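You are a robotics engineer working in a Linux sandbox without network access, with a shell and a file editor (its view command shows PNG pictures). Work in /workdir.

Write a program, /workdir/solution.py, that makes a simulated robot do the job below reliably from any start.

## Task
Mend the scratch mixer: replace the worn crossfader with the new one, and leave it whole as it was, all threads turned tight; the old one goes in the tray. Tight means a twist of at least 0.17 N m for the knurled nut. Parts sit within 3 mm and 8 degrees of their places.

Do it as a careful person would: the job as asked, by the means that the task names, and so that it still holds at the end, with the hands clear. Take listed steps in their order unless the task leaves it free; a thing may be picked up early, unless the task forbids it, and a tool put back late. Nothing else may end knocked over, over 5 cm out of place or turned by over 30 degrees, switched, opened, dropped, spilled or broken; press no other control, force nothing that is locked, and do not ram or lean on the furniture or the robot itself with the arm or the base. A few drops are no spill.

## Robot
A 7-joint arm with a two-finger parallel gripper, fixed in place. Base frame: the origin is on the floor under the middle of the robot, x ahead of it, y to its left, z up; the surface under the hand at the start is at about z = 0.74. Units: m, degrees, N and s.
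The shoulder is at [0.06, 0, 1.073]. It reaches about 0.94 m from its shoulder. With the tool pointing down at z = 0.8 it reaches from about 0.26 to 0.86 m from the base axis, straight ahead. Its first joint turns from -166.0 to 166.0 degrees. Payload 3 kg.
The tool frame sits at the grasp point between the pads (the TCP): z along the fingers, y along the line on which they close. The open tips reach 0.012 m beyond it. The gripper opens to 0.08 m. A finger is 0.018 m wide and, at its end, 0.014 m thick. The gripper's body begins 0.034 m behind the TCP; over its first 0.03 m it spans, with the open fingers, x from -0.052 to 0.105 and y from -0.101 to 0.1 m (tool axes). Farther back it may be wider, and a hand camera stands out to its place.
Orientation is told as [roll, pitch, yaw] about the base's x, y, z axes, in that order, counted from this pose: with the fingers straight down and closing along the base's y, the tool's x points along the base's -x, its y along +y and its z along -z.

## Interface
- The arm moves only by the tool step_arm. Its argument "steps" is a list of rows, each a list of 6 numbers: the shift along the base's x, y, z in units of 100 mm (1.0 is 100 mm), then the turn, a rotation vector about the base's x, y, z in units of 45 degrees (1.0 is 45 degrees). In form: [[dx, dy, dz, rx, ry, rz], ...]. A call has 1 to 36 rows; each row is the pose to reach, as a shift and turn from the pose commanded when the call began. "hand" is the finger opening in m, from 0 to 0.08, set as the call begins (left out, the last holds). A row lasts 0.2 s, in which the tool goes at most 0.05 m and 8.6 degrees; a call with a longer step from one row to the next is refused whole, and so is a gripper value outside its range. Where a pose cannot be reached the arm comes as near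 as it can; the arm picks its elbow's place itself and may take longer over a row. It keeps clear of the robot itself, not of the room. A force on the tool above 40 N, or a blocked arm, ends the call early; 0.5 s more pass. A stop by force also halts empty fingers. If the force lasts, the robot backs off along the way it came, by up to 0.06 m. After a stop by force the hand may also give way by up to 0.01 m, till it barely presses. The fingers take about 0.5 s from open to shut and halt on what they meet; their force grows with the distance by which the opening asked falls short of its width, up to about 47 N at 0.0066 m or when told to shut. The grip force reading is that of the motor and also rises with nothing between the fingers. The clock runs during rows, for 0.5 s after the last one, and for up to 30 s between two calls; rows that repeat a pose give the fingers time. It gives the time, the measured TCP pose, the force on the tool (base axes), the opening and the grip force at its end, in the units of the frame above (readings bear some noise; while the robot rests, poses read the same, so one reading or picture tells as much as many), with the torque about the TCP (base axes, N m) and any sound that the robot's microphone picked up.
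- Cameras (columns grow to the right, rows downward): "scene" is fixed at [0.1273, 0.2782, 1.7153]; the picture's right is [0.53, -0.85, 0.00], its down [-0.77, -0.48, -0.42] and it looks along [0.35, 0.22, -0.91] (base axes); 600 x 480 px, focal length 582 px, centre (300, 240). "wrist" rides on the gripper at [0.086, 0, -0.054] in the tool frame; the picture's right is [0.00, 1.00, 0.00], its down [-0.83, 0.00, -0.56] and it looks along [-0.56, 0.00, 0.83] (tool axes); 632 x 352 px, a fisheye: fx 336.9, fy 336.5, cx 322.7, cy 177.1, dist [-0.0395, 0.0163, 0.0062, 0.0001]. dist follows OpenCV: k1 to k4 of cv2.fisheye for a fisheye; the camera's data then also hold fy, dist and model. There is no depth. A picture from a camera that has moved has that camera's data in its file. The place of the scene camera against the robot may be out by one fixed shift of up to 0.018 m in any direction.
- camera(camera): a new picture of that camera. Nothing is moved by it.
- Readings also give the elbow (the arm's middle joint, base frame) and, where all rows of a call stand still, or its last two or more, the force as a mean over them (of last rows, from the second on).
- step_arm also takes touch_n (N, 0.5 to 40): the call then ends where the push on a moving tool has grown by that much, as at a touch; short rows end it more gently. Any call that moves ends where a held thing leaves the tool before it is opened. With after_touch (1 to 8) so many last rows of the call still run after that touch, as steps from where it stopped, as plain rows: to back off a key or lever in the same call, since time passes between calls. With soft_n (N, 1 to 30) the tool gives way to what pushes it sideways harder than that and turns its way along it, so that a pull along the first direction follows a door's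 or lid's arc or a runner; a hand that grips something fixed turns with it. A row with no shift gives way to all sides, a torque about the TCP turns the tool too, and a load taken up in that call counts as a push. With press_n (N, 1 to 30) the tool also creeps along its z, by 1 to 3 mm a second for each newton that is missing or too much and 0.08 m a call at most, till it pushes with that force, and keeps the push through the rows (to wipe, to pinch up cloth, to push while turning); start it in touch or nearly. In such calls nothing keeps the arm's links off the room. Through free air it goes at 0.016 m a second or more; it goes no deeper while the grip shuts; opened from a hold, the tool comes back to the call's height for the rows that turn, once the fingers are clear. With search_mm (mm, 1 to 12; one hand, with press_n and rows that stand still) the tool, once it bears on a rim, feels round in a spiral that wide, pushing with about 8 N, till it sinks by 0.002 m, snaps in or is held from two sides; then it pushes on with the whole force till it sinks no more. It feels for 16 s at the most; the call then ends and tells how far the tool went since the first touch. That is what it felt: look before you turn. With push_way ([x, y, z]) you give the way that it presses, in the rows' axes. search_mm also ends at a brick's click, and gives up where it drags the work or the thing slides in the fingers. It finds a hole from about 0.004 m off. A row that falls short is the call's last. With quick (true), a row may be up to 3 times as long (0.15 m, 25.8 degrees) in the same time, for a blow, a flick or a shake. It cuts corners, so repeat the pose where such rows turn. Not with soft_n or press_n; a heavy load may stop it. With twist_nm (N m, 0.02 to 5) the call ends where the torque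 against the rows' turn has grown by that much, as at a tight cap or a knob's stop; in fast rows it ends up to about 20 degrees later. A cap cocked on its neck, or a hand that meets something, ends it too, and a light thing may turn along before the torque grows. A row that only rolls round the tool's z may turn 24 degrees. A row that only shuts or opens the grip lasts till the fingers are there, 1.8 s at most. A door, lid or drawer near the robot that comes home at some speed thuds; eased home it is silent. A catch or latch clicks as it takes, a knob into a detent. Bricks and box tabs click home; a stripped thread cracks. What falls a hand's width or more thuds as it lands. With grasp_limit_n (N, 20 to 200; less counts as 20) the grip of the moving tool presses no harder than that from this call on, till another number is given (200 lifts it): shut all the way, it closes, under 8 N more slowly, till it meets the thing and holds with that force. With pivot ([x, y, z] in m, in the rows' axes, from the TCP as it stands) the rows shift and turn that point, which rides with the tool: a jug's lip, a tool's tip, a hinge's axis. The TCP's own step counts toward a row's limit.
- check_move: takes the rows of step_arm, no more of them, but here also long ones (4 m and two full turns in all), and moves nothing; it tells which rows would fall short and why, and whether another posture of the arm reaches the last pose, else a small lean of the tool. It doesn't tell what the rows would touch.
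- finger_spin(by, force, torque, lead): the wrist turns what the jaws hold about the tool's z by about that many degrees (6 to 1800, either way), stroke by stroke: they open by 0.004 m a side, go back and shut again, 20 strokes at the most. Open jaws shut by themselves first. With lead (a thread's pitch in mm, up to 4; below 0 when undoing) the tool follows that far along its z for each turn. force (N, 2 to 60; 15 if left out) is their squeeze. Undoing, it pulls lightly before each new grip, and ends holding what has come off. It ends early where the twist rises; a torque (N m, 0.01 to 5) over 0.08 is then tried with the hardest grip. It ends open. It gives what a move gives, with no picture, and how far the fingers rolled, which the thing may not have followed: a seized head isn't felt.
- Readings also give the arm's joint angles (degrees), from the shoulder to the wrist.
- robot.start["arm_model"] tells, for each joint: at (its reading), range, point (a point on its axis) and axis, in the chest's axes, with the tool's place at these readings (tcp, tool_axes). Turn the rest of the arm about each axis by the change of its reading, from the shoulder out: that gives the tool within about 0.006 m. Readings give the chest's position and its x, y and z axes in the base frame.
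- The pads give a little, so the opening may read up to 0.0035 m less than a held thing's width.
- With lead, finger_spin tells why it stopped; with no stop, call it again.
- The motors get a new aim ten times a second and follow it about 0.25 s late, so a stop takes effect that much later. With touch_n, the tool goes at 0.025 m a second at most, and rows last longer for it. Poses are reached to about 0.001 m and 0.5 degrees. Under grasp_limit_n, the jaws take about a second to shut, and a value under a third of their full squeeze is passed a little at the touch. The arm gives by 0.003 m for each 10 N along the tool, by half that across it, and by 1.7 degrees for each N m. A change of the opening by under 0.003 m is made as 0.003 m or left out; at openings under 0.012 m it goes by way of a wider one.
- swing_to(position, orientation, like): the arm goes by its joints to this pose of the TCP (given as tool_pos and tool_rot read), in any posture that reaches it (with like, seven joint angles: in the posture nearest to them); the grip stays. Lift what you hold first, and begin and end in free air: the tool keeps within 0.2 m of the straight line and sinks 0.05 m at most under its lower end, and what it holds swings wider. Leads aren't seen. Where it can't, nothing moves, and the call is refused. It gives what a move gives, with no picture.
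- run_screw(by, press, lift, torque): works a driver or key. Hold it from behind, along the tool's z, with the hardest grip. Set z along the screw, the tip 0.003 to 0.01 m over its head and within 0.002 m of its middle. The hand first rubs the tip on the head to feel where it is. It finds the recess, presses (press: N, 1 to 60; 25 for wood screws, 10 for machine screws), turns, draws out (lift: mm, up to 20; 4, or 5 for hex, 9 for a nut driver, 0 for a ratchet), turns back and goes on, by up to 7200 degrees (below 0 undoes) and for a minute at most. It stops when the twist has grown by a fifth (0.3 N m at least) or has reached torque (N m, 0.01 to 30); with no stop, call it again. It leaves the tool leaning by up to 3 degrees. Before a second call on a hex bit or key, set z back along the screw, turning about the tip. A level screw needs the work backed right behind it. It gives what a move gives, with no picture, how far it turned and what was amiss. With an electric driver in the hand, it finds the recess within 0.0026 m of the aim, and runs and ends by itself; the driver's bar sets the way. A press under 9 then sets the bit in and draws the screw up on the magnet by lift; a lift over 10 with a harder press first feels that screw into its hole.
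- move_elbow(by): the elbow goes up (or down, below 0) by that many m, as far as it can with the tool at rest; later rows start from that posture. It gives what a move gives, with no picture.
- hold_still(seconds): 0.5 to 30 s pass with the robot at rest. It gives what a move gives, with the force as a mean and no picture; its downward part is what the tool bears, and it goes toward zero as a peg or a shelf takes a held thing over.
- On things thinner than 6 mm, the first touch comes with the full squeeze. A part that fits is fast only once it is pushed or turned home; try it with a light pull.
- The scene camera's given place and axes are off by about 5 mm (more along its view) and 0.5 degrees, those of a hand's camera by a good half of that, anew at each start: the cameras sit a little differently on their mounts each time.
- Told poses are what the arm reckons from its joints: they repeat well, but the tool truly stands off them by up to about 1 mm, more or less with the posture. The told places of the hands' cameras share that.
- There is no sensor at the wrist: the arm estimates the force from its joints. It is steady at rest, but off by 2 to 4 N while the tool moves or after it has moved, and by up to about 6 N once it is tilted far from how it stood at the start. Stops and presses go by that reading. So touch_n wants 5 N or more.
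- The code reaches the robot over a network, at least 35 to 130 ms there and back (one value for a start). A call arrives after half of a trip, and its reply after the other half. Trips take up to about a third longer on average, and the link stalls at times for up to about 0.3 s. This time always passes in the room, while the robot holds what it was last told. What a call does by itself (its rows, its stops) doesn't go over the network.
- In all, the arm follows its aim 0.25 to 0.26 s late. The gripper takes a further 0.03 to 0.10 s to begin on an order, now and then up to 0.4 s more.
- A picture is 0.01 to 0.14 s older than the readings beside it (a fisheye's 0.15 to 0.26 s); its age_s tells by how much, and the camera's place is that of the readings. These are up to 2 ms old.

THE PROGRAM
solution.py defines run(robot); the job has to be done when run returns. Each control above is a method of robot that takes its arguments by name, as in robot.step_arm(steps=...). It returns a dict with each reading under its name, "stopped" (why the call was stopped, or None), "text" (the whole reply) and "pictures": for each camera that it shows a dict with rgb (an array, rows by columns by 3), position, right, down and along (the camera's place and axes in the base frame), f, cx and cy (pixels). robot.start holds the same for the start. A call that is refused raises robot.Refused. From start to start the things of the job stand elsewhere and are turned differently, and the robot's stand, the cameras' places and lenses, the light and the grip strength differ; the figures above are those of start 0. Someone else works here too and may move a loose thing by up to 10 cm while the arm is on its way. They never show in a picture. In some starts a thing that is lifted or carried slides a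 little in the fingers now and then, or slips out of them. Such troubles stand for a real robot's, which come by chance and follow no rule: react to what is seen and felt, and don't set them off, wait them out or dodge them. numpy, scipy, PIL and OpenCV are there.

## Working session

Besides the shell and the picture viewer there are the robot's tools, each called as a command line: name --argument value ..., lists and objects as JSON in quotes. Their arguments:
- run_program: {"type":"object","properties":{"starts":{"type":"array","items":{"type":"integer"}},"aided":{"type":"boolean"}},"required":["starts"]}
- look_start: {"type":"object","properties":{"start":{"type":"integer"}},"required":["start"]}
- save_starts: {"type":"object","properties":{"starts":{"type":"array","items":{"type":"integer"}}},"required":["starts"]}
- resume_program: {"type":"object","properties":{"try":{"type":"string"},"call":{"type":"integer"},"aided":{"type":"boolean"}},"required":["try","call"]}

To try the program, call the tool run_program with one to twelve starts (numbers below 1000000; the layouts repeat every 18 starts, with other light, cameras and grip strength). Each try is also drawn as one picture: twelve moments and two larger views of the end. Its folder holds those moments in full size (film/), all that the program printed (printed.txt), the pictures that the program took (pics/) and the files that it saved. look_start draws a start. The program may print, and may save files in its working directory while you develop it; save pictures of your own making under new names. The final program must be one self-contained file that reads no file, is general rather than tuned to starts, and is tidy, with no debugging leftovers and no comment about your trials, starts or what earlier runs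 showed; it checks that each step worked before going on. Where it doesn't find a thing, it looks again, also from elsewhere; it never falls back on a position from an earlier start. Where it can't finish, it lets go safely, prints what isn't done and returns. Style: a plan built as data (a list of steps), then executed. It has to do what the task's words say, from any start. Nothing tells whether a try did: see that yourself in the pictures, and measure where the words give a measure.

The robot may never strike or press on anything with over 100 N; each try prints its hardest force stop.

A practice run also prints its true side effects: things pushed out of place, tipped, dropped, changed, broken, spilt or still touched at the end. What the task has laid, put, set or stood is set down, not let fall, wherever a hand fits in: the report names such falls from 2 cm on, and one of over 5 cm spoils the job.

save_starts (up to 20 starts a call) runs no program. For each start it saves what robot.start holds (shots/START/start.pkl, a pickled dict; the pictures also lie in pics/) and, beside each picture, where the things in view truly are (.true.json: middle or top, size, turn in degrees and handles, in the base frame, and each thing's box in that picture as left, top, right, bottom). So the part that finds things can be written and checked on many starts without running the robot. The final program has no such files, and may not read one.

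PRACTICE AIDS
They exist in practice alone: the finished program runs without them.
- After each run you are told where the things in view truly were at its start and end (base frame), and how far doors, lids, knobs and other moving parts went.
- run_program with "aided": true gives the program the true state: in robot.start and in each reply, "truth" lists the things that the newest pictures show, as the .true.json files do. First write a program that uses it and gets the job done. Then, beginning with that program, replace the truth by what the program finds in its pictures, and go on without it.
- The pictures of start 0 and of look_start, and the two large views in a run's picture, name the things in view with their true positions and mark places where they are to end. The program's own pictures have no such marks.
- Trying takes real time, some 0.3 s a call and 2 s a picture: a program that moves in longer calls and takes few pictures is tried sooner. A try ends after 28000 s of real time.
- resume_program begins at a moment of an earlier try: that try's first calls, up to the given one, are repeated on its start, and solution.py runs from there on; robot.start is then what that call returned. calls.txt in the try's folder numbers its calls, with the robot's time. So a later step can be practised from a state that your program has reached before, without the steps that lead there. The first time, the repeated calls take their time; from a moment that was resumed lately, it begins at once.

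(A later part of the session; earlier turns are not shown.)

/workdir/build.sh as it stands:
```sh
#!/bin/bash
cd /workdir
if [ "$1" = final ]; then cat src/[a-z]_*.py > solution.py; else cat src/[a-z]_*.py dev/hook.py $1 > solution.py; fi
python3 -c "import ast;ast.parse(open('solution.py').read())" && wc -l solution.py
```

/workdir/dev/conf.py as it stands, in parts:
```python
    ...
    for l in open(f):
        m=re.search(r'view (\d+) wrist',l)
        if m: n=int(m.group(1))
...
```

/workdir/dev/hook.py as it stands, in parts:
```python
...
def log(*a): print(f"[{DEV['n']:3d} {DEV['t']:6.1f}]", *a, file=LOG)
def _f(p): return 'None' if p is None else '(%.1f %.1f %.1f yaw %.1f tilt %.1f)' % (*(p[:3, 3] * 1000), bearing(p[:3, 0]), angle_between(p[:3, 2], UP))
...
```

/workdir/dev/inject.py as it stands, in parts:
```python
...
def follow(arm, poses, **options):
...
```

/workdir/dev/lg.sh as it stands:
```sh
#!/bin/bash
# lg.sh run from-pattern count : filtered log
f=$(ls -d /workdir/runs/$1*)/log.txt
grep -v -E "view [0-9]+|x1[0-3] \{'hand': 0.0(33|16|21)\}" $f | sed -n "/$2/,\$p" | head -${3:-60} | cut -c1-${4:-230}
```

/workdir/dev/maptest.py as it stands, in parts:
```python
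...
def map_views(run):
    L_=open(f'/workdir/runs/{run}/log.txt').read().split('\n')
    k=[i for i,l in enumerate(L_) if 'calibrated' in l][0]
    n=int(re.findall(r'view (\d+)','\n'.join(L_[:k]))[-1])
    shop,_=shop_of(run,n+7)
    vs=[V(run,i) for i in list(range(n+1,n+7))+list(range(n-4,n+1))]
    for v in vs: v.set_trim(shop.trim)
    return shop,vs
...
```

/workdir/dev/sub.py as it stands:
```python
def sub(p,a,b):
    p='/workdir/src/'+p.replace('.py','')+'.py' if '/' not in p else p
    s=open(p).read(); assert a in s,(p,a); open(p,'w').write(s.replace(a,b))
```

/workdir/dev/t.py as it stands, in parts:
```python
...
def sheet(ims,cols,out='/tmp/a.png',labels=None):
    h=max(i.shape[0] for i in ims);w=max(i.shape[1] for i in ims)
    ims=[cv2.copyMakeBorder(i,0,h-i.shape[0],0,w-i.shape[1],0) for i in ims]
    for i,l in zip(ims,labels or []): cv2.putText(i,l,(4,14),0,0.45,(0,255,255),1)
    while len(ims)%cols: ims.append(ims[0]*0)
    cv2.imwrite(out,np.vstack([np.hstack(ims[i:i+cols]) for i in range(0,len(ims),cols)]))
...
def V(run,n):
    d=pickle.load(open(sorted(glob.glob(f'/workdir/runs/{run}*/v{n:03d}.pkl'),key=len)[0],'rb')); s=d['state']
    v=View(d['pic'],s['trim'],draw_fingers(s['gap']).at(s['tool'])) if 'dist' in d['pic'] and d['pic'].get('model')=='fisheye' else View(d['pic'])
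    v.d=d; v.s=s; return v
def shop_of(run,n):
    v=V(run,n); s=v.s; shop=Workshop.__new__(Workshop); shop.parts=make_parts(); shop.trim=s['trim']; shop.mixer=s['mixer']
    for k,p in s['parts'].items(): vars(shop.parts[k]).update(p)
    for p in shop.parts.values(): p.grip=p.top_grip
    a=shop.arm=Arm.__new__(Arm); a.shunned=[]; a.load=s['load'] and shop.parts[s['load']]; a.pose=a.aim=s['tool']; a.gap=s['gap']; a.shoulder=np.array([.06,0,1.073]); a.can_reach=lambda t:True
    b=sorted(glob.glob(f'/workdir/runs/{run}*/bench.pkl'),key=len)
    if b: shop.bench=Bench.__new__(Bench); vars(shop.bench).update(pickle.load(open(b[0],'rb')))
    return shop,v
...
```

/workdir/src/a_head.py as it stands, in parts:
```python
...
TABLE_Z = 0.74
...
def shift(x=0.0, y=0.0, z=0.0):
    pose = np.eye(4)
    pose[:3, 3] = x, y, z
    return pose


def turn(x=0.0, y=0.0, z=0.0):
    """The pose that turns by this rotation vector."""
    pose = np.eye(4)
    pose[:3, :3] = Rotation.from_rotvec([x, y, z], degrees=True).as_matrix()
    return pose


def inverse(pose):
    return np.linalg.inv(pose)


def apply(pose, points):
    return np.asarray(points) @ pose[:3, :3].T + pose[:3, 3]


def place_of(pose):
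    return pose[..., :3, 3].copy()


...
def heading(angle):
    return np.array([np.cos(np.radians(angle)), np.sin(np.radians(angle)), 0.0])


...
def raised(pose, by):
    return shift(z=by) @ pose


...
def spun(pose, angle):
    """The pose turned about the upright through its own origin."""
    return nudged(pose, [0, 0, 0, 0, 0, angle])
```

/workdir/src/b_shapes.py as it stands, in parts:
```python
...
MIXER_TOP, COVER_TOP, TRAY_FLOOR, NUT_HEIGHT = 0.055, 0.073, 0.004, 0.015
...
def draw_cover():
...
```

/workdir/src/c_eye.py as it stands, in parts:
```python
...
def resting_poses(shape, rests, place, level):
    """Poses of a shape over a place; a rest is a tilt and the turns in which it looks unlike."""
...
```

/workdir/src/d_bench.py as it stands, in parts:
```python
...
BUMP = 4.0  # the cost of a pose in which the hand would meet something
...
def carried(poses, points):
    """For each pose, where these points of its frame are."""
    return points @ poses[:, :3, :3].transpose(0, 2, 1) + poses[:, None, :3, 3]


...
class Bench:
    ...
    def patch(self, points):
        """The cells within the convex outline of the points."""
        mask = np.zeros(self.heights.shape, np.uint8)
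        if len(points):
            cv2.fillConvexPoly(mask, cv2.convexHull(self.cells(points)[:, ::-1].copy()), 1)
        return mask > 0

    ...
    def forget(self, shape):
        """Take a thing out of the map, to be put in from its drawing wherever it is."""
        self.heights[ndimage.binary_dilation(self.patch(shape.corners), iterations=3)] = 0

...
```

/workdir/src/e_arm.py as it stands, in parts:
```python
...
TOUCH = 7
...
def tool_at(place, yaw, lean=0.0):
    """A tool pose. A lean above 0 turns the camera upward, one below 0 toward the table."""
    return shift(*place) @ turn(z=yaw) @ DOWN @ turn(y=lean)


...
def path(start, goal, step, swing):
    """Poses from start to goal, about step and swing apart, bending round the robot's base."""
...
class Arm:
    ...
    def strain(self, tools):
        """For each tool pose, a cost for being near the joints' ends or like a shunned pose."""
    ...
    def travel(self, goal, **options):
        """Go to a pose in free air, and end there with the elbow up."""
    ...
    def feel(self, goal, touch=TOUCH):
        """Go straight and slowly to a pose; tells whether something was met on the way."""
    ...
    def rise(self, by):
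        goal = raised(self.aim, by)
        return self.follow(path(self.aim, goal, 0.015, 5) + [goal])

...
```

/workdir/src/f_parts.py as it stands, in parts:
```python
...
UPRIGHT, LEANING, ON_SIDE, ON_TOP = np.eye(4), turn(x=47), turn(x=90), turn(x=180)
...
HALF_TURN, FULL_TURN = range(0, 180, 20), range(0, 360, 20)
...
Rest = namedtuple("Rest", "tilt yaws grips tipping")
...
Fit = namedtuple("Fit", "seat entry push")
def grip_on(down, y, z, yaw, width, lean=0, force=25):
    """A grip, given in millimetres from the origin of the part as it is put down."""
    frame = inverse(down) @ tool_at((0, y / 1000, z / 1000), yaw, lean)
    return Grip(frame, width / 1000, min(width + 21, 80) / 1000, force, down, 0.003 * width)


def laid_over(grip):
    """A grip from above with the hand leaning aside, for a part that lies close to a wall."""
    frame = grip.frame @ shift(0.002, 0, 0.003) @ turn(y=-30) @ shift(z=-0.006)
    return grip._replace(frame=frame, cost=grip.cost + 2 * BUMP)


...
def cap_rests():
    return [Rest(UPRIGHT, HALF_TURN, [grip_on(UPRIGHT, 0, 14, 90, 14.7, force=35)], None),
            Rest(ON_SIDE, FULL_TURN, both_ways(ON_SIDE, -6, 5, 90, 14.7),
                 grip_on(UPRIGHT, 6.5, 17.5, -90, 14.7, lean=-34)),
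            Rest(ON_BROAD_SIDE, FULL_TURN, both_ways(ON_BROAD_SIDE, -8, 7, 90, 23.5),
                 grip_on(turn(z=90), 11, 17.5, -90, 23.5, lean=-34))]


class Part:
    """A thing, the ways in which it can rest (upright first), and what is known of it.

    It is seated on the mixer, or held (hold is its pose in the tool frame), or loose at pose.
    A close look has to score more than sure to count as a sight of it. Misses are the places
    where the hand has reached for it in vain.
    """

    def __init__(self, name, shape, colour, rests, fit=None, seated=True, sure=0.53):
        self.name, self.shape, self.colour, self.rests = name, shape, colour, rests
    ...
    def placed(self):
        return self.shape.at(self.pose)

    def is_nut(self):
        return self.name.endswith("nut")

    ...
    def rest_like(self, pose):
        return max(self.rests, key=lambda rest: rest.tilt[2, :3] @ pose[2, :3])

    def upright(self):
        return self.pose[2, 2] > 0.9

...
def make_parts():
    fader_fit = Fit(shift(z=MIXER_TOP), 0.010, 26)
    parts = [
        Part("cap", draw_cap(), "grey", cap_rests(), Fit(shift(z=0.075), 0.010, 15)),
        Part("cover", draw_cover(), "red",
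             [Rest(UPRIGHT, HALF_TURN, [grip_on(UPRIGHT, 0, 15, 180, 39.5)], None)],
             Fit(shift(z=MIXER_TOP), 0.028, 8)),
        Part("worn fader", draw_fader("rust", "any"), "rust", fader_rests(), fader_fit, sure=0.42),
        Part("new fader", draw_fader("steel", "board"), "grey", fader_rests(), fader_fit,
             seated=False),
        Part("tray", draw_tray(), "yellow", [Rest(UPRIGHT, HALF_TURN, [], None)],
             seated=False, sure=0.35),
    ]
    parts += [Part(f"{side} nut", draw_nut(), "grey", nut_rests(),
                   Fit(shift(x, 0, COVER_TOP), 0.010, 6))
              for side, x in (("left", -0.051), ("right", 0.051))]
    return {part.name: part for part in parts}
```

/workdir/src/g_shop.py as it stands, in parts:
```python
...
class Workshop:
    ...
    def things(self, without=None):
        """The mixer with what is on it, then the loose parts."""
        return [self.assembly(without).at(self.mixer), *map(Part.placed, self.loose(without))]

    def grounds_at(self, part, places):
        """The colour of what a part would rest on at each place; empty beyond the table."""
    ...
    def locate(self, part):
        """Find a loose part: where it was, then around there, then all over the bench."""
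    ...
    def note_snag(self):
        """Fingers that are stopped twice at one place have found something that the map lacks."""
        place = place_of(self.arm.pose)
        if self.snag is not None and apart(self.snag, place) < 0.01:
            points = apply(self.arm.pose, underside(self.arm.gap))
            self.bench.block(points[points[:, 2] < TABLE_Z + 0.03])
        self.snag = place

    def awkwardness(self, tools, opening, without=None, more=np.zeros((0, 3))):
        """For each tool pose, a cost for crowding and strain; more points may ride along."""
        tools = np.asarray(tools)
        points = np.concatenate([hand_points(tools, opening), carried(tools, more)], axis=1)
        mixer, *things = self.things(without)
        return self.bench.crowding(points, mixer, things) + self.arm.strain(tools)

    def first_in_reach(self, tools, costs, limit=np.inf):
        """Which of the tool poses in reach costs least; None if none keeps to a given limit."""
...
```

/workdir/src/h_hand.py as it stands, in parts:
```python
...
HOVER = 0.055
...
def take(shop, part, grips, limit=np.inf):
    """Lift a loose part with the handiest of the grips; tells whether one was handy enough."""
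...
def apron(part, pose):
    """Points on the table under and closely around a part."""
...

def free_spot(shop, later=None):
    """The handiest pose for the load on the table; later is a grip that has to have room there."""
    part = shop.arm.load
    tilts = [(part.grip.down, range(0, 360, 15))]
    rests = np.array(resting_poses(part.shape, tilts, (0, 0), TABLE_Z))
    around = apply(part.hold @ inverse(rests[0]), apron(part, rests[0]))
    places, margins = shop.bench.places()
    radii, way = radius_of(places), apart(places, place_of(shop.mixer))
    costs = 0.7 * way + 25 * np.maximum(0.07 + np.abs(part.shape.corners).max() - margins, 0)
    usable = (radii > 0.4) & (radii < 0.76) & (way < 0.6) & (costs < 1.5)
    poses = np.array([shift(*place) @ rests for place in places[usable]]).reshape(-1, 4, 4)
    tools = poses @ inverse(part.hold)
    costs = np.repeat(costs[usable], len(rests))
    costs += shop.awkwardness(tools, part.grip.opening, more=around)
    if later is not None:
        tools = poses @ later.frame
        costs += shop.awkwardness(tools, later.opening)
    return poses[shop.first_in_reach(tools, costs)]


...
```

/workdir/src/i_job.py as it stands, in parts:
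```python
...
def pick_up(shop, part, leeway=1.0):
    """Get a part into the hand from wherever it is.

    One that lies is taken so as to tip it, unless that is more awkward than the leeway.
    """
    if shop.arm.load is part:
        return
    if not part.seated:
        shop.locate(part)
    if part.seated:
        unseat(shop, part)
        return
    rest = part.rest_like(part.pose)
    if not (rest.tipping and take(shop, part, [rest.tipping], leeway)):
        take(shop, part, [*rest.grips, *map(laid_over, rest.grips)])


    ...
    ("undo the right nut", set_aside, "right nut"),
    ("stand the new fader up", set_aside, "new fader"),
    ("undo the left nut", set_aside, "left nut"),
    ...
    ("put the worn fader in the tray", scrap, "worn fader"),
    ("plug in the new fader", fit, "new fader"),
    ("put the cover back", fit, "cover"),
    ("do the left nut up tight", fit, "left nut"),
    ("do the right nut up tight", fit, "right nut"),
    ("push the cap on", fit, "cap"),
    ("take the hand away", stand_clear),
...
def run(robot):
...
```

View /workdir/runs/038_start69/film.png

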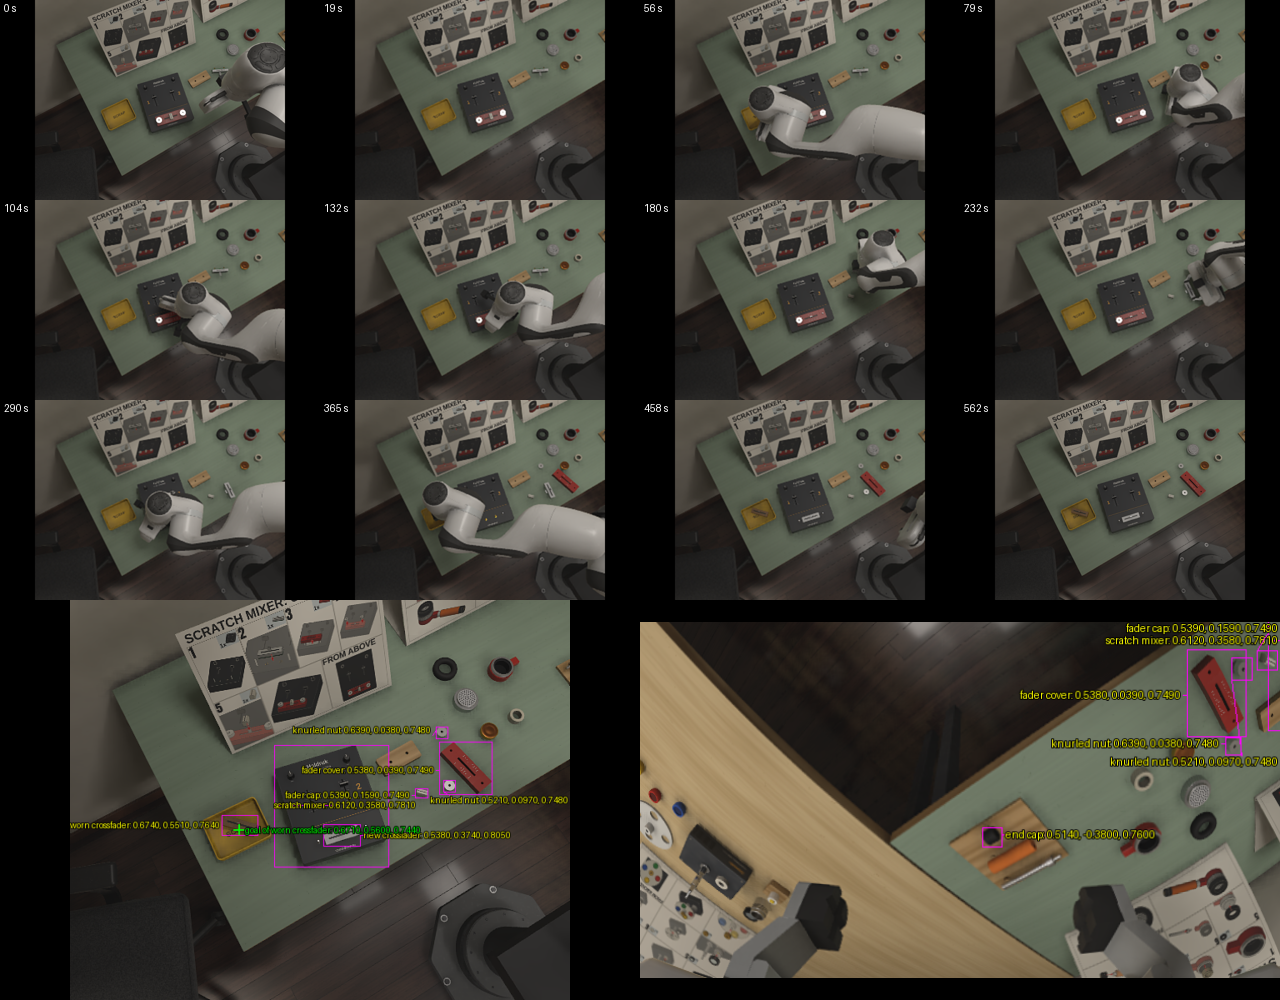

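```bash
cd /workdir && cat dev/t.py && grep -n -A3 -E "^\[(24[5-9]|25[01]) " runs/038_start69/log.txt | grep view; dev/lg.sh 038_start69 "===== lift off the cover" 40 200 | grep -E "shows|chose|====="; grep -E "shows (right nut|left nut|cap|new fader)" runs/038_start69/log.txt | cut -c1-200 | tail -22
```

```text
import sys,pickle,json,time,glob
sys.path.insert(0,'/workdir/dev')
for _f in sorted(glob.glob('/workdir/src/[a-y]_*.py')): exec(compile(open(_f).read(),_f,'exec'))
def L(run,tag): return pickle.load(open(f'/workdir/runs/{run}/{tag}.pkl','rb'))
def toolpose(d):
    T=np.eye(4); T[:3,:3]=d['R']; T[:3,3]=d['p']; return T
def mkview(d,trim=np.eye(4)): return View(d['pic'],trim,draw_fingers(d['gap']).at(toolpose(d)))
def tr(d,name): return [t for t in d['truth'] if t['name']==name]
def overlay(view,placed,sc=3,crop=True,pad=25,gain=None,screen=False):
    ch,n,st,s=edge_profiles(view,placed,6); uv=view.project(placed.points[ch])
    rgb=view.rgb-2; lo=np.zeros(2,int); hi=view.size
    if crop and len(uv): lo=np.maximum(uv.min(0)-pad,0).astype(int); hi=np.minimum(uv.max(0)+pad,view.size).astype(int)
    im=rgb[lo[1]:hi[1],lo[0]:hi[0]]; im=im*(gain or 200/np.percentile(im,99))
    if screen: im=im.copy(); im[view.hidden()[lo[1]:hi[1],lo[0]:hi[0]]]+=[0,0,50]
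    if sc>20: sc=sc/max(im.shape[:2])
    im=cv2.resize(im.clip(0,255).astype(np.uint8)[...,::-1],None,fx=sc,fy=sc,interpolation=cv2.INTER_CUBIC)
    if len(uv):
        p,w=edge_peaks(st,s); sup=(w*np.exp(-.5*(p/1.2)**2)).max(1)
        for q,k in zip(uv,sup): cv2.circle(im,tuple(np.int32(((q-lo+.5)*sc-.5)*16)),16,(0,int(255*k),int(255*(1-k))),-1,cv2.LINE_AA,4)
    return im
def sheet(ims,cols,out='/tmp/a.png',labels=None):
    h=max(i.shape[0] for i in ims);w=max(i.shape[1] for i in ims)
    ims=[cv2.copyMakeBorder(i,0,h-i.shape[0],0,w-i.shape[1],0) for i in ims]
    for i,l in zip(ims,labels or []): cv2.putText(i,l,(4,14),0,0.45,(0,255,255),1)
    while len(ims)%cols: ims.append(ims[0]*0)
    cv2.imwrite(out,np.vstack([np.hstack(ims[i:i+cols]) for i in range(0,len(ims),cols)]))
def whole(cap=True,nuts=True,cover=True):
    s=[draw_mixer(),draw_fader('rust','any').at(shift(z=.055))]
    if cover: s.append(draw_cover().at(shift(z=.055)))
    if nuts: s+=[draw_nut().at(shift(x,0,.073)) for x in (-.051,.051)]
    if cap: s.append(draw_cap().at(shift(z=.075)))
    return Shape.join(*s)
def fmt(p): return '%.2f %.2f %.2f yaw %.2f tilt %.2f'%(*(p[:3,3]*1000),bearing(p[:3,0]),angle_between(p[:3,2],UP))
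def fmtt(t): return str(np.round(t[:3,3]*1000,2))+str(np.round(turn_between(np.eye(4),t),2))

def lying(t):
    u=heading(t['yaw']-90); c=np.array(t['centre'])-0.010*u; c[2]=.751
    return shift(*c)@turn(z=t['yaw'])@turn(x=90)
def truth(s):
    T = {}
    for c in ['scene', 'wrist']:
        for t in json.load(open(f'/workdir/shots/{s}/pics/000_{c}.true.json'))['things']: T[t['name']] = t
    return T
def start(s): return pickle.load(open(f'/workdir/shots/{s}/start.pkl', 'rb'))
def err(p,q,per=360): return 'none' if p is None else '%.1f/%.1f'%(apart(p[:3,3],q[:3,3])*1000,wrap(bearing(p[:3,0])-bearing(q[:3,0]),per))

def V(run,n):
    d=pickle.load(open(sorted(glob.glob(f'/workdir/runs/{run}*/v{n:03d}.pkl'),key=len)[0],'rb')); s=d['state']
    v=View(d['pic'],s['trim'],draw_fingers(s['gap']).at(s['tool'])) if 'dist' in d['pic'] and d['pic'].get('model')=='fisheye' else View(d['pic'])
    v.d=d; v.s=s; return v
def shop_of(run,n):
    v=V(run,n); s=v.s; shop=Workshop.__new__(Workshop); shop.parts=make_parts(); shop.trim=s['trim']; shop.mixer=s['mixer']
    for k,p in s['parts'].items(): vars(shop.parts[k]).update(p)
    for p in shop.parts.values(): p.grip=p.top_grip
    a=shop.arm=Arm.__new__(Arm); a.shunned=[]; a.load=s['load'] and shop.parts[s['load']]; a.pose=a.aim=s['tool']; a.gap=s['gap']; a.shoulder=np.array([.06,0,1.073]); a.can_reach=lambda t:True
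    b=sorted(glob.glob(f'/workdir/runs/{run}*/bench.pkl'),key=len)
    if b: shop.bench=Bench.__new__(Bench); vars(shop.bench).update(pickle.load(open(b[0],'rb')))
    return shop,v
def draw_map(shop,marks=(),sc=3):
    h=np.max([shop.bench.heights,*map(shop.bench.heights_of,shop.things())],0); im=np.zeros(h.shape+(3,),np.uint8); im[shop.bench.table]=(60,90,60)
    im[h>0]=cv2.applyColorMap(np.uint8(np.clip(h/.1,0,1)*255),cv2.COLORMAP_JET)[h>0]
    im=cv2.resize(im,None,fx=sc,fy=sc,interpolation=cv2.INTER_NEAREST)
    for pts,col in marks:
        for p in pts: q=((p[:2]-shop.bench.corner)/shop.bench.CELL+.5)*sc; cv2.circle(im,(int(q[1]),int(q[0])),1,col,-1)
    a=shop.bench.cells(np.array([.15,-.45]))*sc; b=shop.bench.cells(np.array([1.0,.85]))*sc
    return im[a[0]:b[0],a[1]:b[1]][::-1,::-1].copy()
324:[246  427.1]    view 52 wrist
329:[249  430.0]    view 53 wrist
[179  327.4] ===== lift off the cover
[187  340.3] chose cost 1.92 (best 1.92) (518.5 -21.8 755.0 yaw -165.0 tilt 180.0) wind -28
[194  351.5] shows cover True 0.83 [] (520.2 -21.5 740.0 yaw -165.2 tilt 0.1) TRUE d=[-0.8, -0.4, 0.0] yaw -165.0 tilt 0
[194  351.5] ===== put the worn fader in the tray
[202  362.7] chose cost 0.09 (best 0.09) (622.8 518.6 865.0 yaw -95.2 tilt 180.0) wind 0
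[204  365.2] shows tray True 0.45 ['0.45'] (669.7 557.6 740.0 yaw 87.1 tilt 0.0) TRUE d=[-1.3, -2.4, 8.5] yaw -93.0 tilt None
[205  365.2] chose cost 0.91 (best 0.91) (669.1 547.6 774.7 yaw 45.3 tilt 162.0) wind 140
[212  376.7] chose cost 0.09 (best 0.09) (623.5 519.2 865.0 yaw -95.2 tilt 180.0) wind 0
[ 35   58.3] shows new fader True 0.68 ['0.68', '0.59'] (626.3 51.5 751.0 yaw -115.6 tilt 90.0) TRUE d=[-1.8, -0.1, 0.0] yaw -115.0 tilt 90
[ 50   80.8] shows cap True 0.81 [] (538.3 158.7 740.0 yaw -45.0 tilt 0.0) TRUE d=[-0.7, -0.3, -0.5] yaw -45.0 tilt 0
[ 87  168.4] shows right nut True 0.79 [] (518.7 78.1 740.0 yaw -101.5 tilt 0.2) TRUE d=[-1.3, -0.9, -0.5] yaw -129.0 tilt 0
[ 90  170.2] shows new fader True 0.69 ['0.69', '0.59'] (626.4 51.2 751.0 yaw -115.5 tilt 90.0) TRUE d=[-1.8, -0.4, 0.0] yaw -115.0 tilt 90
[ 93  172.3] shows new fader True 0.76 [] (626.3 51.2 751.0 yaw -115.7 tilt 90.0) TRUE d=[-1.8, -0.4, 0.0] yaw -115.0 tilt 90
[103  185.4] shows new fader True 0.07 ['0.69', '0.60'] (617.4 30.1 751.0 yaw -154.5 tilt 90.0) TRUE d=[-2.0, -0.8, 0.0] yaw -154.0 tilt 90
[106  188.2] shows new fader True 0.78 [] (617.6 30.0 751.0 yaw -154.5 tilt 90.0) TRUE d=[-1.7, -0.8, 0.0] yaw -154.0 tilt 90
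[119  207.7] shows new fader True 0.79 [] (682.4 13.6 751.0 yaw -149.8 tilt 90.0) TRUE d=[-1.7, -0.7, 0.0] yaw -150.0 tilt 90
[122  209.3] shows new fader True 0.69 ['0.68', '0.59'] (682.2 13.7 751.0 yaw -149.8 tilt 90.0) TRUE d=[-1.8, -0.6, 0.0] yaw -150.0 tilt 90
[125  213.0] shows new fader True 0.81 [] (682.9 13.9 751.0 yaw -149.9 tilt 90.0) TRUE d=[-1.1, -0.4, 0.0] yaw -150.0 tilt 90
[134  224.8] shows right nut True 0.82 ['0.82', '0.73'] (518.6 77.9 740.0 yaw -97.8 tilt 0.2) TRUE d=[-1.4, -1.1, -0.5] yaw -129.0 tilt 0
[142  235.0] shows new fader True 0.80 [] (517.9 75.8 755.0 yaw 170.4 tilt 0.2) TRUE d=[-1.1, -0.2, 0.1] yaw 171.0 tilt 0
[179  327.4] shows left nut True 0.84 [] (638.0 36.9 740.0 yaw -139.2 tilt 0.1) TRUE d=[-1.0, -1.1, -0.5] yaw -160.0 tilt 0
[217  382.9] shows new fader True 0.72 [] (517.8 76.0 755.0 yaw 170.5 tilt 0.2) TRUE d=[-1.3, 0.0, 0.1] yaw 171.0 tilt 0
[220  386.3] shows new fader True 0.77 [] (517.5 75.8 755.0 yaw 170.7 tilt 0.2) TRUE d=[-1.6, -0.2, 0.1] yaw 171.0 tilt 0
```

```bash
cd /workdir && cat > /tmp/q.py <<'E'
exec(open('/workdir/dev/t.py').read())
ims=[]
for n in (52,53):
    v=V('038_start69',n); ims.append(np.uint8(np.clip((v.rgb-2)*1.6,0,255))[...,::-1].copy())
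    print([(t['name'],t.get('centre'),t.get('size')) for t in v.d['truth']])
sheet(ims,2)
E
python3 /tmp/q.py
```

```text
[('scratch mixer', [0.612, 0.358, 0.781], [0.19, 0.22, 0.083]), ('fader cover', [0.538, 0.039, 0.749], [0.126, 0.04, 0.018]), ('fader cap', [0.539, 0.159, 0.749], [0.015, 0.024, 0.017]), ('new crossfader', [0.538, 0.374, 0.805], [0.074, 0.022, 0.04]), ('knurled nut', [0.639, 0.038, 0.748], [0.024, 0.024, 0.015]), ('knurled nut', [0.521, 0.083, 0.748], [0.024, 0.024, 0.015]), ('worn crossfader', [0.674, 0.551, 0.764], [0.074, 0.022, 0.04]), ('scrap tray', None, [0.124, 0.094]), ('speaker driver', [0.585, -0.06, 0.748], [0.041, 0.041, 0.017]), ('felt ring', [0.585, -0.14, 0.749], [0.033, 0.033, 0.018]), ('grille cap', [0.68, -0.06, 0.75], [0.059, 0.059, 0.021]), ('spare part holder', [0.635, 0.16, 0.747], [0.1, 0.045, 0.014]), ('ear cup', [0.705, -0.191, 0.753], [0.079, 0.058, 0.027]), ('ear pad', [0.775, -0.065, 0.749], [0.058, 0.058, 0.018]), ('scratch mixer channel two gain knob', [0.679, 0.278, 0.803], None), ('scratch mixer channel two fader', [0.632, 0.313, 0.801], None)]
[('scratch mixer', [0.612, 0.358, 0.781], [0.19, 0.22, 0.083]), ('fader cover', [0.538, 0.039, 0.749], [0.126, 0.04, 0.018]), ('fader cap', [0.539, 0.159, 0.749], [0.015, 0.024, 0.017]), ('new crossfader', [0.538, 0.374, 0.805], [0.074, 0.022, 0.04]), ('knurled nut', [0.639, 0.038, 0.748], [0.024, 0.024, 0.015]), ('knurled nut', [0.521, 0.083, 0.748], [0.024, 0.024, 0.015]), ('worn crossfader', [0.674, 0.551, 0.764], [0.074, 0.022, 0.04]), ('scrap tray', None, [0.124, 0.094]), ('speaker driver', [0.585, -0.06, 0.748], [0.041, 0.041, 0.017]), ('spare part holder', [0.635, 0.16, 0.747], [0.1, 0.045, 0.014]), ('grille cap', [0.68, -0.06, 0.75], [0.059, 0.059, 0.021]), ('felt ring',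 [0.585, -0.14, 0.749], [0.033, 0.033, 0.018]), ('ear pad', [0.775, -0.065, 0.749], [0.058, 0.058, 0.018]), ('scratch mixer channel two gain knob', [0.679, 0.278, 0.803], None), ('ear cup', [0.705, -0.191, 0.753], [0.079, 0.058, 0.027]), ('scratch mixer channel two fader', [0.632, 0.313, 0.801], None)]
```

View /tmp/a.png

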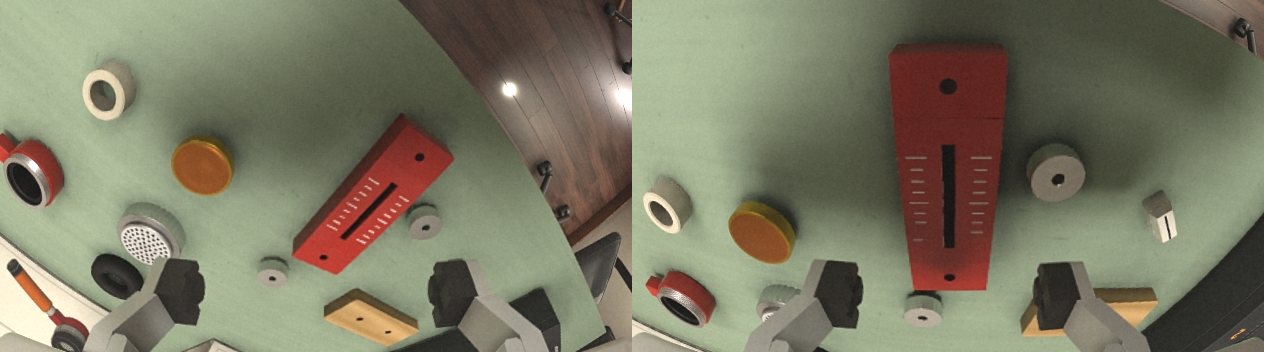

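```bash
cd /workdir && dev/lg.sh 038_start75 "===== put the cover back" 42 220; cat dev/res.py dev/inject.py
```

```text
[216  376.4] ===== put the cover back
[217  376.4] chose cost 0.01 (best 0.01) (687.8 176.1 865.0 yaw -120.6 tilt 180.0) wind 0
[218  378.9]    x9 {'hand': 0.08} [688.2, 175.6, 857.5] [0.0, 0.1, 59.1] F [-1.0, 1.7, -1.2] gap 80.0 J 23 33 -8 103 7 43 -47 
[219  378.9] sightings cover [('0.80', '(687.5 174.9 740.0 yaw 30.2 tilt 0.0)')]
[219  378.9] shows cover True 0.80 ['0.80', '0.71'] (687.5 174.9 740.0 yaw -149.8 tilt 0.1) TRUE d=[1.5, -1.1, 0.0] yaw -150.0 tilt 0
[220  378.9] chose cost 0.13 (best 0.13) (687.5 174.9 755.0 yaw -149.8 tilt 179.9) wind -29
[221  381.9]    x8 {'hand': 0.0605} [687.4, 174.6, 806.3] [0.1, 0.0, 30.1] F [-0.1, 0.1, -0.2] gap 60.0 J 26 39 -11 103 12 38 -22 
[222  381.9] shows cover True 0.88 [] (686.9 175.4 740.0 yaw -149.8 tilt 0.1) TRUE d=[0.9, -0.6, 0.0] yaw -150.0 tilt 0
[223  383.1]    x2 {'hand': 0.0605} [686.9, 175.7, 808.1] [0.1, -0.1, 30.1] F [0.5, 0.4, 0.2] gap 60.0 J 28 39 -13 103 13 38 -23 
[224  387.4]    x19 {'touch_n': 7} [687.3, 175.4, 753.5] [0.1, 0.0, 30.1] F [0.2, 0.3, 1.4] gap 60.0 J 26 46 -11 100 14 34 -23 
[225  389.3]    x1 {'hand': 0} [687.1, 175.4, 753.8] [-0.2, 0.2, 30.0] F [0.6, 0.8, 0.6] gap 39.6 J 26 46 -11 100 14 34 -23 
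[226  389.3] in hand cover True [0.93, 0.88, 0.88] off [ 0.2  0.  -1.2] [0. 0. 0.] TRUE d=[0.9, 0.3, 0.0] yaw -150.0 tilt 0
[227  390.9]    x5  [687.0, 175.5, 809.0] [-0.2, 0.2, 30.1] F [0.5, -1.0, -0.5] gap 39.6 J 27 39 -13 103 12 39 -22 
[228  395.2]    x15  [604.6, 470.1, 863.7] [-0.3, -0.2, 91.5] F [0.8, 0.8, -1.2] gap 39.6 J 40 43 1 84 -1 51 -50 
[229  395.2] in hand cover True [0.88, 0.8, 0.8] off [ 0.2  0.  -1.2] [0. 0. 0.] TRUE d=[0.6, -0.1, -0.1] yaw -89.0 tilt 0
[229  395.2] mixer 0.77 (606.3 472.3 740.0 yaw -89.3 tilt 0.0) TRUE d=[2.3, 1.2, 0.5] yaw -88.0 tilt 0
[230  396.3]    x2  [606.9, 472.6, 843.8] [0.0, 0.0, 91.0] F [0.2, 1.1, -0.8] gap 39.6 J 40 46 1 83 -1 50 -49 
[231  398.0]    x14 {'touch_n': 7} [607.2, 472.9, 836.8] [-0.1, 0.1, 90.9] F [-0.2, 0.4, 0.9] gap 39.6 J 39 47 1 82 -1 50 -49 stopped in row 6: TOUCH
[232  403.3]    x5 {'press_n': 8, 'search_mm': 3} [604.9, 468.9, 828.1] [0.4, -5.7, 91.1] F [0.7, 0.1, -0.7] gap 39.6 J 36 45 4 87 2 43 -53 the tool went since the first touch: [-0.0027, -0.0036, -0.0085] / stopped in ro
[232  403.3] !!!!! SETBACK the cover does not go onto its seat
[233  404.7]    x4  [604.5, 468.7, 865.4] [0.4, -5.7, 91.0] F [-1.4, 1.6, -0.1] gap 39.6 J 35 42 4 88 2 46 -52 
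[234  405.6]    x2  [606.5, 471.9, 865.0] [-0.2, -0.1, 90.9] F [1.2, 1.7, -0.8] gap 39.6 J 39 44 2 83 -1 52 -49 
[235  405.6] in hand cover True [0.77, 0.78, 0.78] off [ 0.2  0.  -1.2] [0. 0. 0.] TRUE d=[0.5, -0.3, 0.2] yaw -89.0 tilt 1
[235  405.6] mixer 0.83 (605.4 472.2 740.0 yaw -89.1 tilt 0.0) TRUE d=[1.4, 1.4, 0.5] yaw -88.0 tilt 0
[236  406.7]    x2  [605.6, 472.0, 844.8] [0.3, -0.3, 90.9] F [0.5, 1.3, -0.5] gap 39.6 J 38 46 2 83 -1 50 -49 
[237  408.4]    x14 {'touch_n': 7} [606.1, 472.8, 836.7] [0.3, 0.0, 90.8] F [-0.1, -0.5, 0.7] gap 39.6 J 39 47 2 82 -2 50 -48 stopped in row 6: TOUCH
[238  413.6]    x5 {'press_n': 8, 'search_mm': 3} [604.6, 470.4, 808.5] [-0.1, 0.3, 91.6] F [-1.0, 0.4, -0.3] gap 39.6 J 39 49 2 83 -2 47 -49 the tool went since the first touch: [-0.0017, -0.0025, -0.028] / stopped in r
[239  415.1]    x5 {'press_n': 8} [604.7, 470.5, 808.5] [-0.1, 0.3, 91.7] F [-3.8, -2.2, 7.0] gap 39.6 J 38 49 2 83 -2 47 -49 
[240  416.9]    x1 {'hand': 0.0605} [604.7, 470.4, 808.5] [-0.1, 0.3, 91.6] F [-0.7, 0.5, -0.8] gap 60.8 J 38 49 2 83 -2 47 -49 
[241  418.2]    x4  [604.4, 470.4, 834.5] [-0.1, 0.3, 91.6] F [0.2, 0.8, 0.5] gap 60.8 J 38 46 2 83 -3 49 -49 
[242  419.2]    x2 {'hand': 0.08} [605.7, 472.3, 861.0] [-0.1, -0.1, 90.7] F [0.7, -0.1, -0.4] gap 79.6 J 38 44 2 83 -2 51 -48 
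[243  419.2] mixer 0.57 (605.5 471.1 740.0 yaw -88.2 tilt 0.0) TRUE d=[1.4, 1.6, 0.5] yaw -88.0 tilt 0
[243  419.2] standoff cover 1.6 [0.25, 0.2, 0.18] TRUE d=[1.5, 1.1, 0.0] yaw -88.0 tilt 0
[243  419.2] ===== do the left nut up tight
[244  419.2] chose cost 0.01 (best 0.01) (486.0 316.2 865.0 yaw -102.0 tilt 180.0) wind 0
[245  421.5]    x7 {'hand': 0.08} [486.1, 316.1, 863.1] [-0.1, -0.1, 78.0] F [0.7, 0.7, 0.0] gap 79.6 J 35 16 1 131 0 31 -40 
[246  421.5] sightings left nut [('0.69', '(486.5 316.3 740.0 yaw 3.7 tilt 0.0)')]
[246  421.5] shows left nut True 0.69 ['0.69', '0.61'] (486.4 316.4 740.0 yaw -101.7 tilt 0.3) TRUE d=[1.5, 0.4, -0.5] yaw -117.0 tilt 0
[247  421.5] chose cost 0.07 (best 0.07) (486.5 316.3 756.0 yaw -101.7 tilt 179.7) wind 0
[248  423.7]    x2 {'hand': 0.045} [486.5, 316.8, 809.8] [0.3, -0.1, 78.1] F [-0.1, 0.9, 1.3] gap 44.8 J 34 24 1 130 0 25 -41 
[249  423.7] shows left nut True 0.71 [] (486.0 315.5 740.0 yaw -109.2 tilt 0.3) TRUE d=[1.0, -0.5, -0.5] yaw -117.0 tilt 0
[250  424.8]    x2 {'hand': 0.045} [486.2, 314.9, 810.0] [0.4, -0.1, 71.0] F [0.2, 1.1, -0.4] gap 44.8 J 36 23 0 130 0 25 -35 

# ---- dev: go on from a saved view
RUN, VIEW, STEP, COUNT = '035_start59', 16, 'pull off the cap', 1
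def run(robot):
    robot.start.setdefault("arm_model", {"point": [[0.06, 0, 0]] * 2})
    shop = Workshop(Spy(robot))
    s = pickle.load(open(f'/workdir/runs/{RUN}/v{VIEW:03d}.pkl', 'rb'))['state']
    shop.trim, shop.mixer = s['trim'], s['mixer']
    for k, p in s['parts'].items(): vars(shop.parts[k]).update(p); shop.parts[k].grip = shop.parts[k].top_grip
    shop.bench = Bench.__new__(Bench); vars(shop.bench).update(pickle.load(open(f'/workdir/runs/{RUN}/bench.pkl', 'rb')))
    i = [p[0] for p in PLAN].index(STEP)
    for step in PLAN[i:i + COUNT]:
        try: print(step[0], attempt(shop, *step))
        except Exception: print(traceback.format_exc()[-700:])

# ---- dev fault injection: open the fingers now and then while carrying
import os
SEED, RATE, MOST = 7, 0.12, 5
_follow = Arm.follow
def follow(arm, poses, **options):
    if 'rng' not in DEV: DEV.update(rng=np.random.default_rng(SEED + int(abs(arm.pose[:3, 3] @ [1e4, 1e6, 1e5]))), drops=0)
    rng = DEV['rng']
    if arm.load and len(poses) > 2 and 'hand' not in options and DEV['drops'] < MOST and rng.random() < RATE:
        k = int(rng.integers(1, len(poses) - 1)); DEV['drops'] += 1
        if not _follow(arm, poses[:k], **options): return False
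        part = arm.load; log('>>>>> DROP', part.name, _f(arm.pose @ part.hold))
        o = {a: b for a, b in options.items() if a == 'quick'}
        _follow(arm, [poses[k]], hand=min(0.08, part.grip.width + 0.02), grasp_limit_n=200, **o)
        arm.note(dict(tool_rot=LAST['tool_rot'], tool_pos=LAST['tool_pos'], finger_gap=0.0, text='', stopped='x'))
    return _follow(arm, poses, **options)
Arm.follow = follow
LAST = {}
_wrap(Arm, 'note', None, lambda a, reply, *r: LAST.update(reply))
_unload = Arm.unload
def unload(arm):
    if arm.gap == 0.0: arm.gap = 0.079
    return _unload(arm)
Arm.unload = unload
```

```bash
cd /workdir && cp -r src old/src_038 && cat > /tmp/e.py <<'E'
exec(open('/workdir/dev/sub.py').read())
sub('f_parts','''def laid_over(grip):
    """A grip from above with the hand leaning aside, for a part that lies close to a wall."""
    frame = grip.frame @ shift(0.002, 0, 0.003) @ turn(y=-30) @ shift(z=-0.006)
    return grip._replace(frame=frame, cost=grip.cost + 2 * BUMP)
''','''def second_best(grip, cost=1.5, **changes):
    return grip._replace(cost=grip.cost + cost, **changes)


def variants(grip):
    """A grip from above and, for a part that is hemmed in, its narrow and its leaning form."""
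    leaning = grip.frame @ shift(0.002, 0, 0.003) @ turn(y=-30) @ shift(z=-0.006)
    return [grip, second_best(grip, opening=min(grip.opening, grip.width + 0.01)),
            second_best(grip, 2 * BUMP, frame=leaning)]
''')
sub('f_parts','''    return [Rest(UPRIGHT, HALF_TURN, [grip_on(UPRIGHT, 0, 14, 90, 14.7, force=35)], None),
''','''    upright = [grip_on(UPRIGHT, 0, 14, 90, 14.7, force=35),
               second_best(grip_on(UPRIGHT, 0, 14, 180, 23.5))]
    return [Rest(UPRIGHT, HALF_TURN, upright, None),
''')
sub('f_parts','''class Part:
''','''def cover_rests():
    middle = grip_on(UPRIGHT, 0, 15, 180, 39.5)
    ends = [second_best(middle, frame=shift(x) @ middle.frame) for x in (-0.04, 0.04)]
    return [Rest(UPRIGHT, HALF_TURN, [middle, *ends], None)]


class Part:
''')
sub('f_parts','''        Part("cover", draw_cover(), "red",
             [Rest(UPRIGHT, HALF_TURN, [grip_on(UPRIGHT, 0, 15, 180, 39.5)], None)],
             Fit(shift(z=MIXER_TOP), 0.028, 8)),
''','''        Part("cover", draw_cover(), "red", cover_rests(), Fit(shift(z=MIXER_TOP), 0.028, 8)),
''')
sub('i_job','''        take(shop, part, [*rest.grips, *map(laid_over, rest.grips)])
''','''        take(shop, part, [variant for grip in rest.grips for variant in variants(grip)])
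''')
sub('g_shop','''        """Fingers that are stopped twice at one place have found something that the map lacks."""
        place = place_of(self.arm.pose)
''','''        """Fingers that are stopped twice at one place have found something that the map lacks."""
        place = place_of(self.arm.pose)
        self.arm.shunned.append(self.arm.pose)
''')
E
python3 /tmp/e.py && sed -i "s/^RUN, VIEW, STEP, COUNT = .*/RUN, VIEW, STEP, COUNT = '038_start69', 52, 'put the cover back', 1/" dev/res.py && ./build.sh dev/res.py && grep -n -E "^ *24[3-7]" runs/038_start69/calls.txt | cut -c1-150
```

```text
1757 solution.py
243:243 425.8 s step_arm
244:244 425.9 s check_move
245:245 427.1 s step_arm
246:246 427.1 s camera
247:247 427.8 s check_move
```

resume_program --try "038_start69" --call 246 --aided true

```text
start 69: the program ran to its end; ended at 484 s after 39 calls; force stops 0; side effects: none; picture: runs/039_start69/film.png
truly, at the start (base frame, m): scratch mixer middle [0.613, 0.358, 0.781], turned -102.0 degrees; fader cover middle [0.538, 0.374, 0.804], turned -102.0 degrees; fader cap middle [0.538, 0.374, 0.824], turned -102.0 degrees; new crossfader middle [0.619, 0.056, 0.751], turned -115.0 degrees; knurled nut middle [0.549, 0.424, 0.82], turned -102.0 degrees; knurled nut middle [0.527, 0.325, 0.82], turned -102.0 degrees; worn crossfader middle [0.538, 0.374, 0.805], turned -102.0 degrees; scrap tray top [0.671, 0.56, 0.744], turned -93.0 degrees; scratch mixer channel two fader middle [0.633, 0.313, 0.801], slid to 0.036 (shut 0.0, open 0.045); scratch mixer channel two gain knob middle [0.679, 0.278, 0.803], turned to 0.0 degrees (shut -140.0, open 140.0); scratch mixer channel one fader middle [0.65, 0.391, 0.801], slid to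 0.036 (shut 0.0, open 0.045); spare part holder middle [0.635, 0.16, 0.747], turned -90.0 degrees; scratch mixer channel one gain knob middle [0.706, 0.403, 0.803], turned to 0.0 degrees (shut -140.0, open 140.0); speaker driver middle [0.585, -0.06, 0.748], turned -90.0 degrees
truly, at the end (base frame, m): scratch mixer middle [0.612, 0.358, 0.781], turned -102.0 degrees; fader cover middle [0.538, 0.374, 0.804], turned -102.0 degrees; new crossfader middle [0.538, 0.374, 0.805], turned -102.0 degrees; knurled nut middle [0.639, 0.038, 0.748], turned -160.0 degrees; knurled nut middle [0.521, 0.083, 0.748], turned -128.0 degrees; worn crossfader middle [0.674, 0.551, 0.764], turned 44.0 degrees; scrap tray top [0.671, 0.56, 0.744], turned -93.0 degrees; scratch mixer channel two fader middle [0.632, 0.313, 0.801], slid to 0.036 (shut 0.0, open 0.045); scratch mixer channel one fader middle [0.649, 0.391, 0.801], slid to 0.036 (shut 0.0, open 0.045); scratch mixer channel two gain knob middle [0.679, 0.278, 0.803], turned to -0.0 degrees (shut -140.0, open 140.0); scratch mixer channel one gain knob middle [0.706, 0.403, 0.803], turned to -0.0 degrees (shut -140.0, open 140.0); tray middle [0.671, 0.56, 0.752], turned -93.0 degrees; spare part holder middle [0.635, 0.16, 0.747], turned -90.0 degrees; leaflet middle [0.916, 0.273, 0.873], turned -95.0 degrees; speaker driver middle [0.585, -0.06, 0.748], turned -90.0 degrees
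truly, parts that move: scratch mixer channel two fader slides from 0 (shut) to 45 (open) mm: 36 at the start, 36 to 36 on the way, 36 at the end; scratch mixer channel two gain knob turns from -140 (shut) to 140 (open) degrees: 0 at the start, 0 to 0 on the way, -0 at the end; scratch mixer channel one fader slides from 0 (shut) to 45 (open) mm: 36 at the start, 36 to 36 on the way, 36 at the end; scratch mixer channel one gain knob turns from -140 (shut) to 140 (open) degrees: 0 at the start, 0 to 0 on the way, -0 at the end
put the cover back True
```

```bash
cd /workdir && grep -h -B1 "no longer where" runs/0{2,3}*/log.txt | grep shows | sed -E 's/.*shows (.*) (True|False).*TRUE (d=\[[^]]*\]).*/\1 \3/' | sort | uniq | head -50
cat > /tmp/hem.py <<'E'
exec(open('/workdir/dev/t.py').read())
import re,collections
from multiprocessing import Pool
STEPS={'stand the new fader up':'new fader','plug in the new fader':'new fader','put the cover back':'cover','do the left nut up tight':'left nut','do the right nut up tight':'right nut','push the cap on':'cap'}
def job(run):
    rng=np.random.default_rng(int(run[-2:])); out=[]; step=None; first={}
    for l in open(f'/workdir/runs/{run}/log.txt'):
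        if '=====' in l: step=l.split('===== ')[1].strip()
        m=re.search(r'view (\d+) wrist',l)
        if m and step in STEPS and step not in first: first[step]=int(m.group(1))
    for step,n in first.items():
        shop,v=shop_of(run,n); part=shop.parts[STEPS[step]]; p0=part.pose.copy()
        if step.startswith('stand'): shop.bench.forget(part.placed())
        shop.bench.forget(shop.parts['tray'].placed())
        h=np.max([shop.bench.heights,*map(shop.bench.heights_of,shop.things(part))],0)
        dist=ndimage.distance_transform_edt((h==0)&shop.bench.table)*0.005
        k=0
        while k<12:
            d=rng.uniform(.04,.1)*heading(rng.uniform(0,360)); pose=spun(shift(*d)@p0,rng.uniform(-20,20))
            if step.startswith('plug'):
                pose=resting_poses(part.shape,[(LEANING,[rng.uniform(0,360)])],place_of(pose),TABLE_Z)[0]
            part.pose=pose
            if dist[shop.bench.patch(part.placed().corners)].min()<0.006: k+=0.05; continue
            k+=1
            rest=part.rest_like(pose); res=[]
            for grips in (rest.grips[:1] if part.upright() else rest.grips,[x for g in rest.grips for x in variants(g)]+([rest.tipping] if rest.tipping else [])):
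                spins=range(0,360,20 if part.is_nut() else 180) if abs(pose[2,2])>.9 else [0]
                best=[]
                for g in grips:
                    tools=np.array([pose@turn(z=s)@g.frame for s in spins])
                    c=shop.awkwardness(tools,g.opening,part)-shop.arm.strain(tools)
                    best.append(c.min())
                res.append(min(best))
            out.append((step,*res))
    return out
runs=sorted(r.split('/')[-1] for r in glob.glob('/workdir/runs/038_*'))
with Pool(8) as p: R=sum(p.map(job,runs),[])
for s in STEPS:
    a=np.array([r[1:] for r in R if r[0]==s]); print(s,len(a),(a>BUMP).mean(0).round(2))
E
nproc; timeout 550 python3 /tmp/hem.py
```

```text
cap d=[52.8, -42.1, -0.5]
cover d=[-17.8, -60.1, 0.0]
cover d=[-37.6, 41.3, 0.0]
cover d=[-47.4, 31.5, 0.0]
cover d=[76.4, 45.0, 0.0]
left nut d=[-0.2, 0.4, 0.5]
left nut d=[-0.4, 0.1, 0.5]
left nut d=[-0.4, 0.5, 0.5]
left nut d=[-0.8, 1.1, 0.5]
left nut d=[-1.1, 0.8, 0.5]
left nut d=[-1.3, 1.2, 0.5]
left nut d=[0.0, 0.2, 0.5]
left nut d=[0.1, 1.9, 0.5]
left nut d=[0.8, 1.5, 2.5]
left nut d=[1.5, 3.3, 2.5]
left nut d=[2.3, 3.3, 2.5]
left nut d=[2.4, 3.2, 2.5]
2
stand the new fader up 142 [0.42 0.27]
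plug in the new fader 132 [0.55 0.48]
put the cover back 127 [0.69 0.28]
do the left nut up tight 131 [0.35 0.18]
do the right nut up tight 132 [0.26 0.11]
push the cap on 132 [0.42 0.14]
```

```bash
cd /workdir && cp -r src old/src_039 && cat > /tmp/e.py <<'E'
exec(open('/workdir/dev/sub.py').read())
sub('h_hand','''def free_spot(shop, later=None):
''','''def draw_out(shop, part):
    """Slide a part that is hemmed in toward open table, with the shut fingertips on its top."""
    arm, placed = shop.arm, part.placed()
    top = [*placed.middle()[:2], placed.corners[:, 2].max() + 0.012]
    tools = [tool_at(top, yaw) for yaw in range(0, 360, 30)]
    tool = tools[shop.first_in_reach(tools, shop.awkwardness(tools, 0, part))]
    around = apply(inverse(tool), apron(part, part.pose))
    ways = 0.04 * np.array([heading(angle) for angle in range(0, 360, 20)])
    costs = 0
    for share in 0.5, 1:
        tools = np.array([shift(*share * way) @ tool for way in ways])
        off_table = (shop.grounds_at(part, carried(tools, around)) != "table").mean(1)
        costs += shop.awkwardness(tools, 0, part, around) + 10 * BUMP * off_table
    way = shift(*ways[shop.first_in_reach(tools, costs)])
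    arm.travel(raised(tool, 0.025), hand=0)
    if arm.feel(raised(tool, -0.006)) and arm.pose[2, 3] < tool[2, 3] + 0.003:
        arm.follow(path(arm.aim, way @ arm.aim, 0.004, 5), press_n=TOUCH)
        part.pose = way @ part.pose
    arm.rise(HOVER)
    shop.locate(part)


def free_spot(shop, later=None):
''')
E
python3 /tmp/e.py && cat dev/res.py > dev/drag.py && cat >> dev/drag.py <<'E'
def _drag(shop, part):
    shop.locate(part); a = place_of(part.pose); draw_out(shop, part); print(part.name, 'moved', np.round((place_of(part.pose) - a) * 1000), _f(part.pose))
PLAN = [('d ' + n, _drag, n) for n in ('cover', 'cap', 'left nut', 'right nut')]
STEP, COUNT = 'd cover', 4
E
./build.sh dev/drag.py
```

```text
1783 solution.py
```

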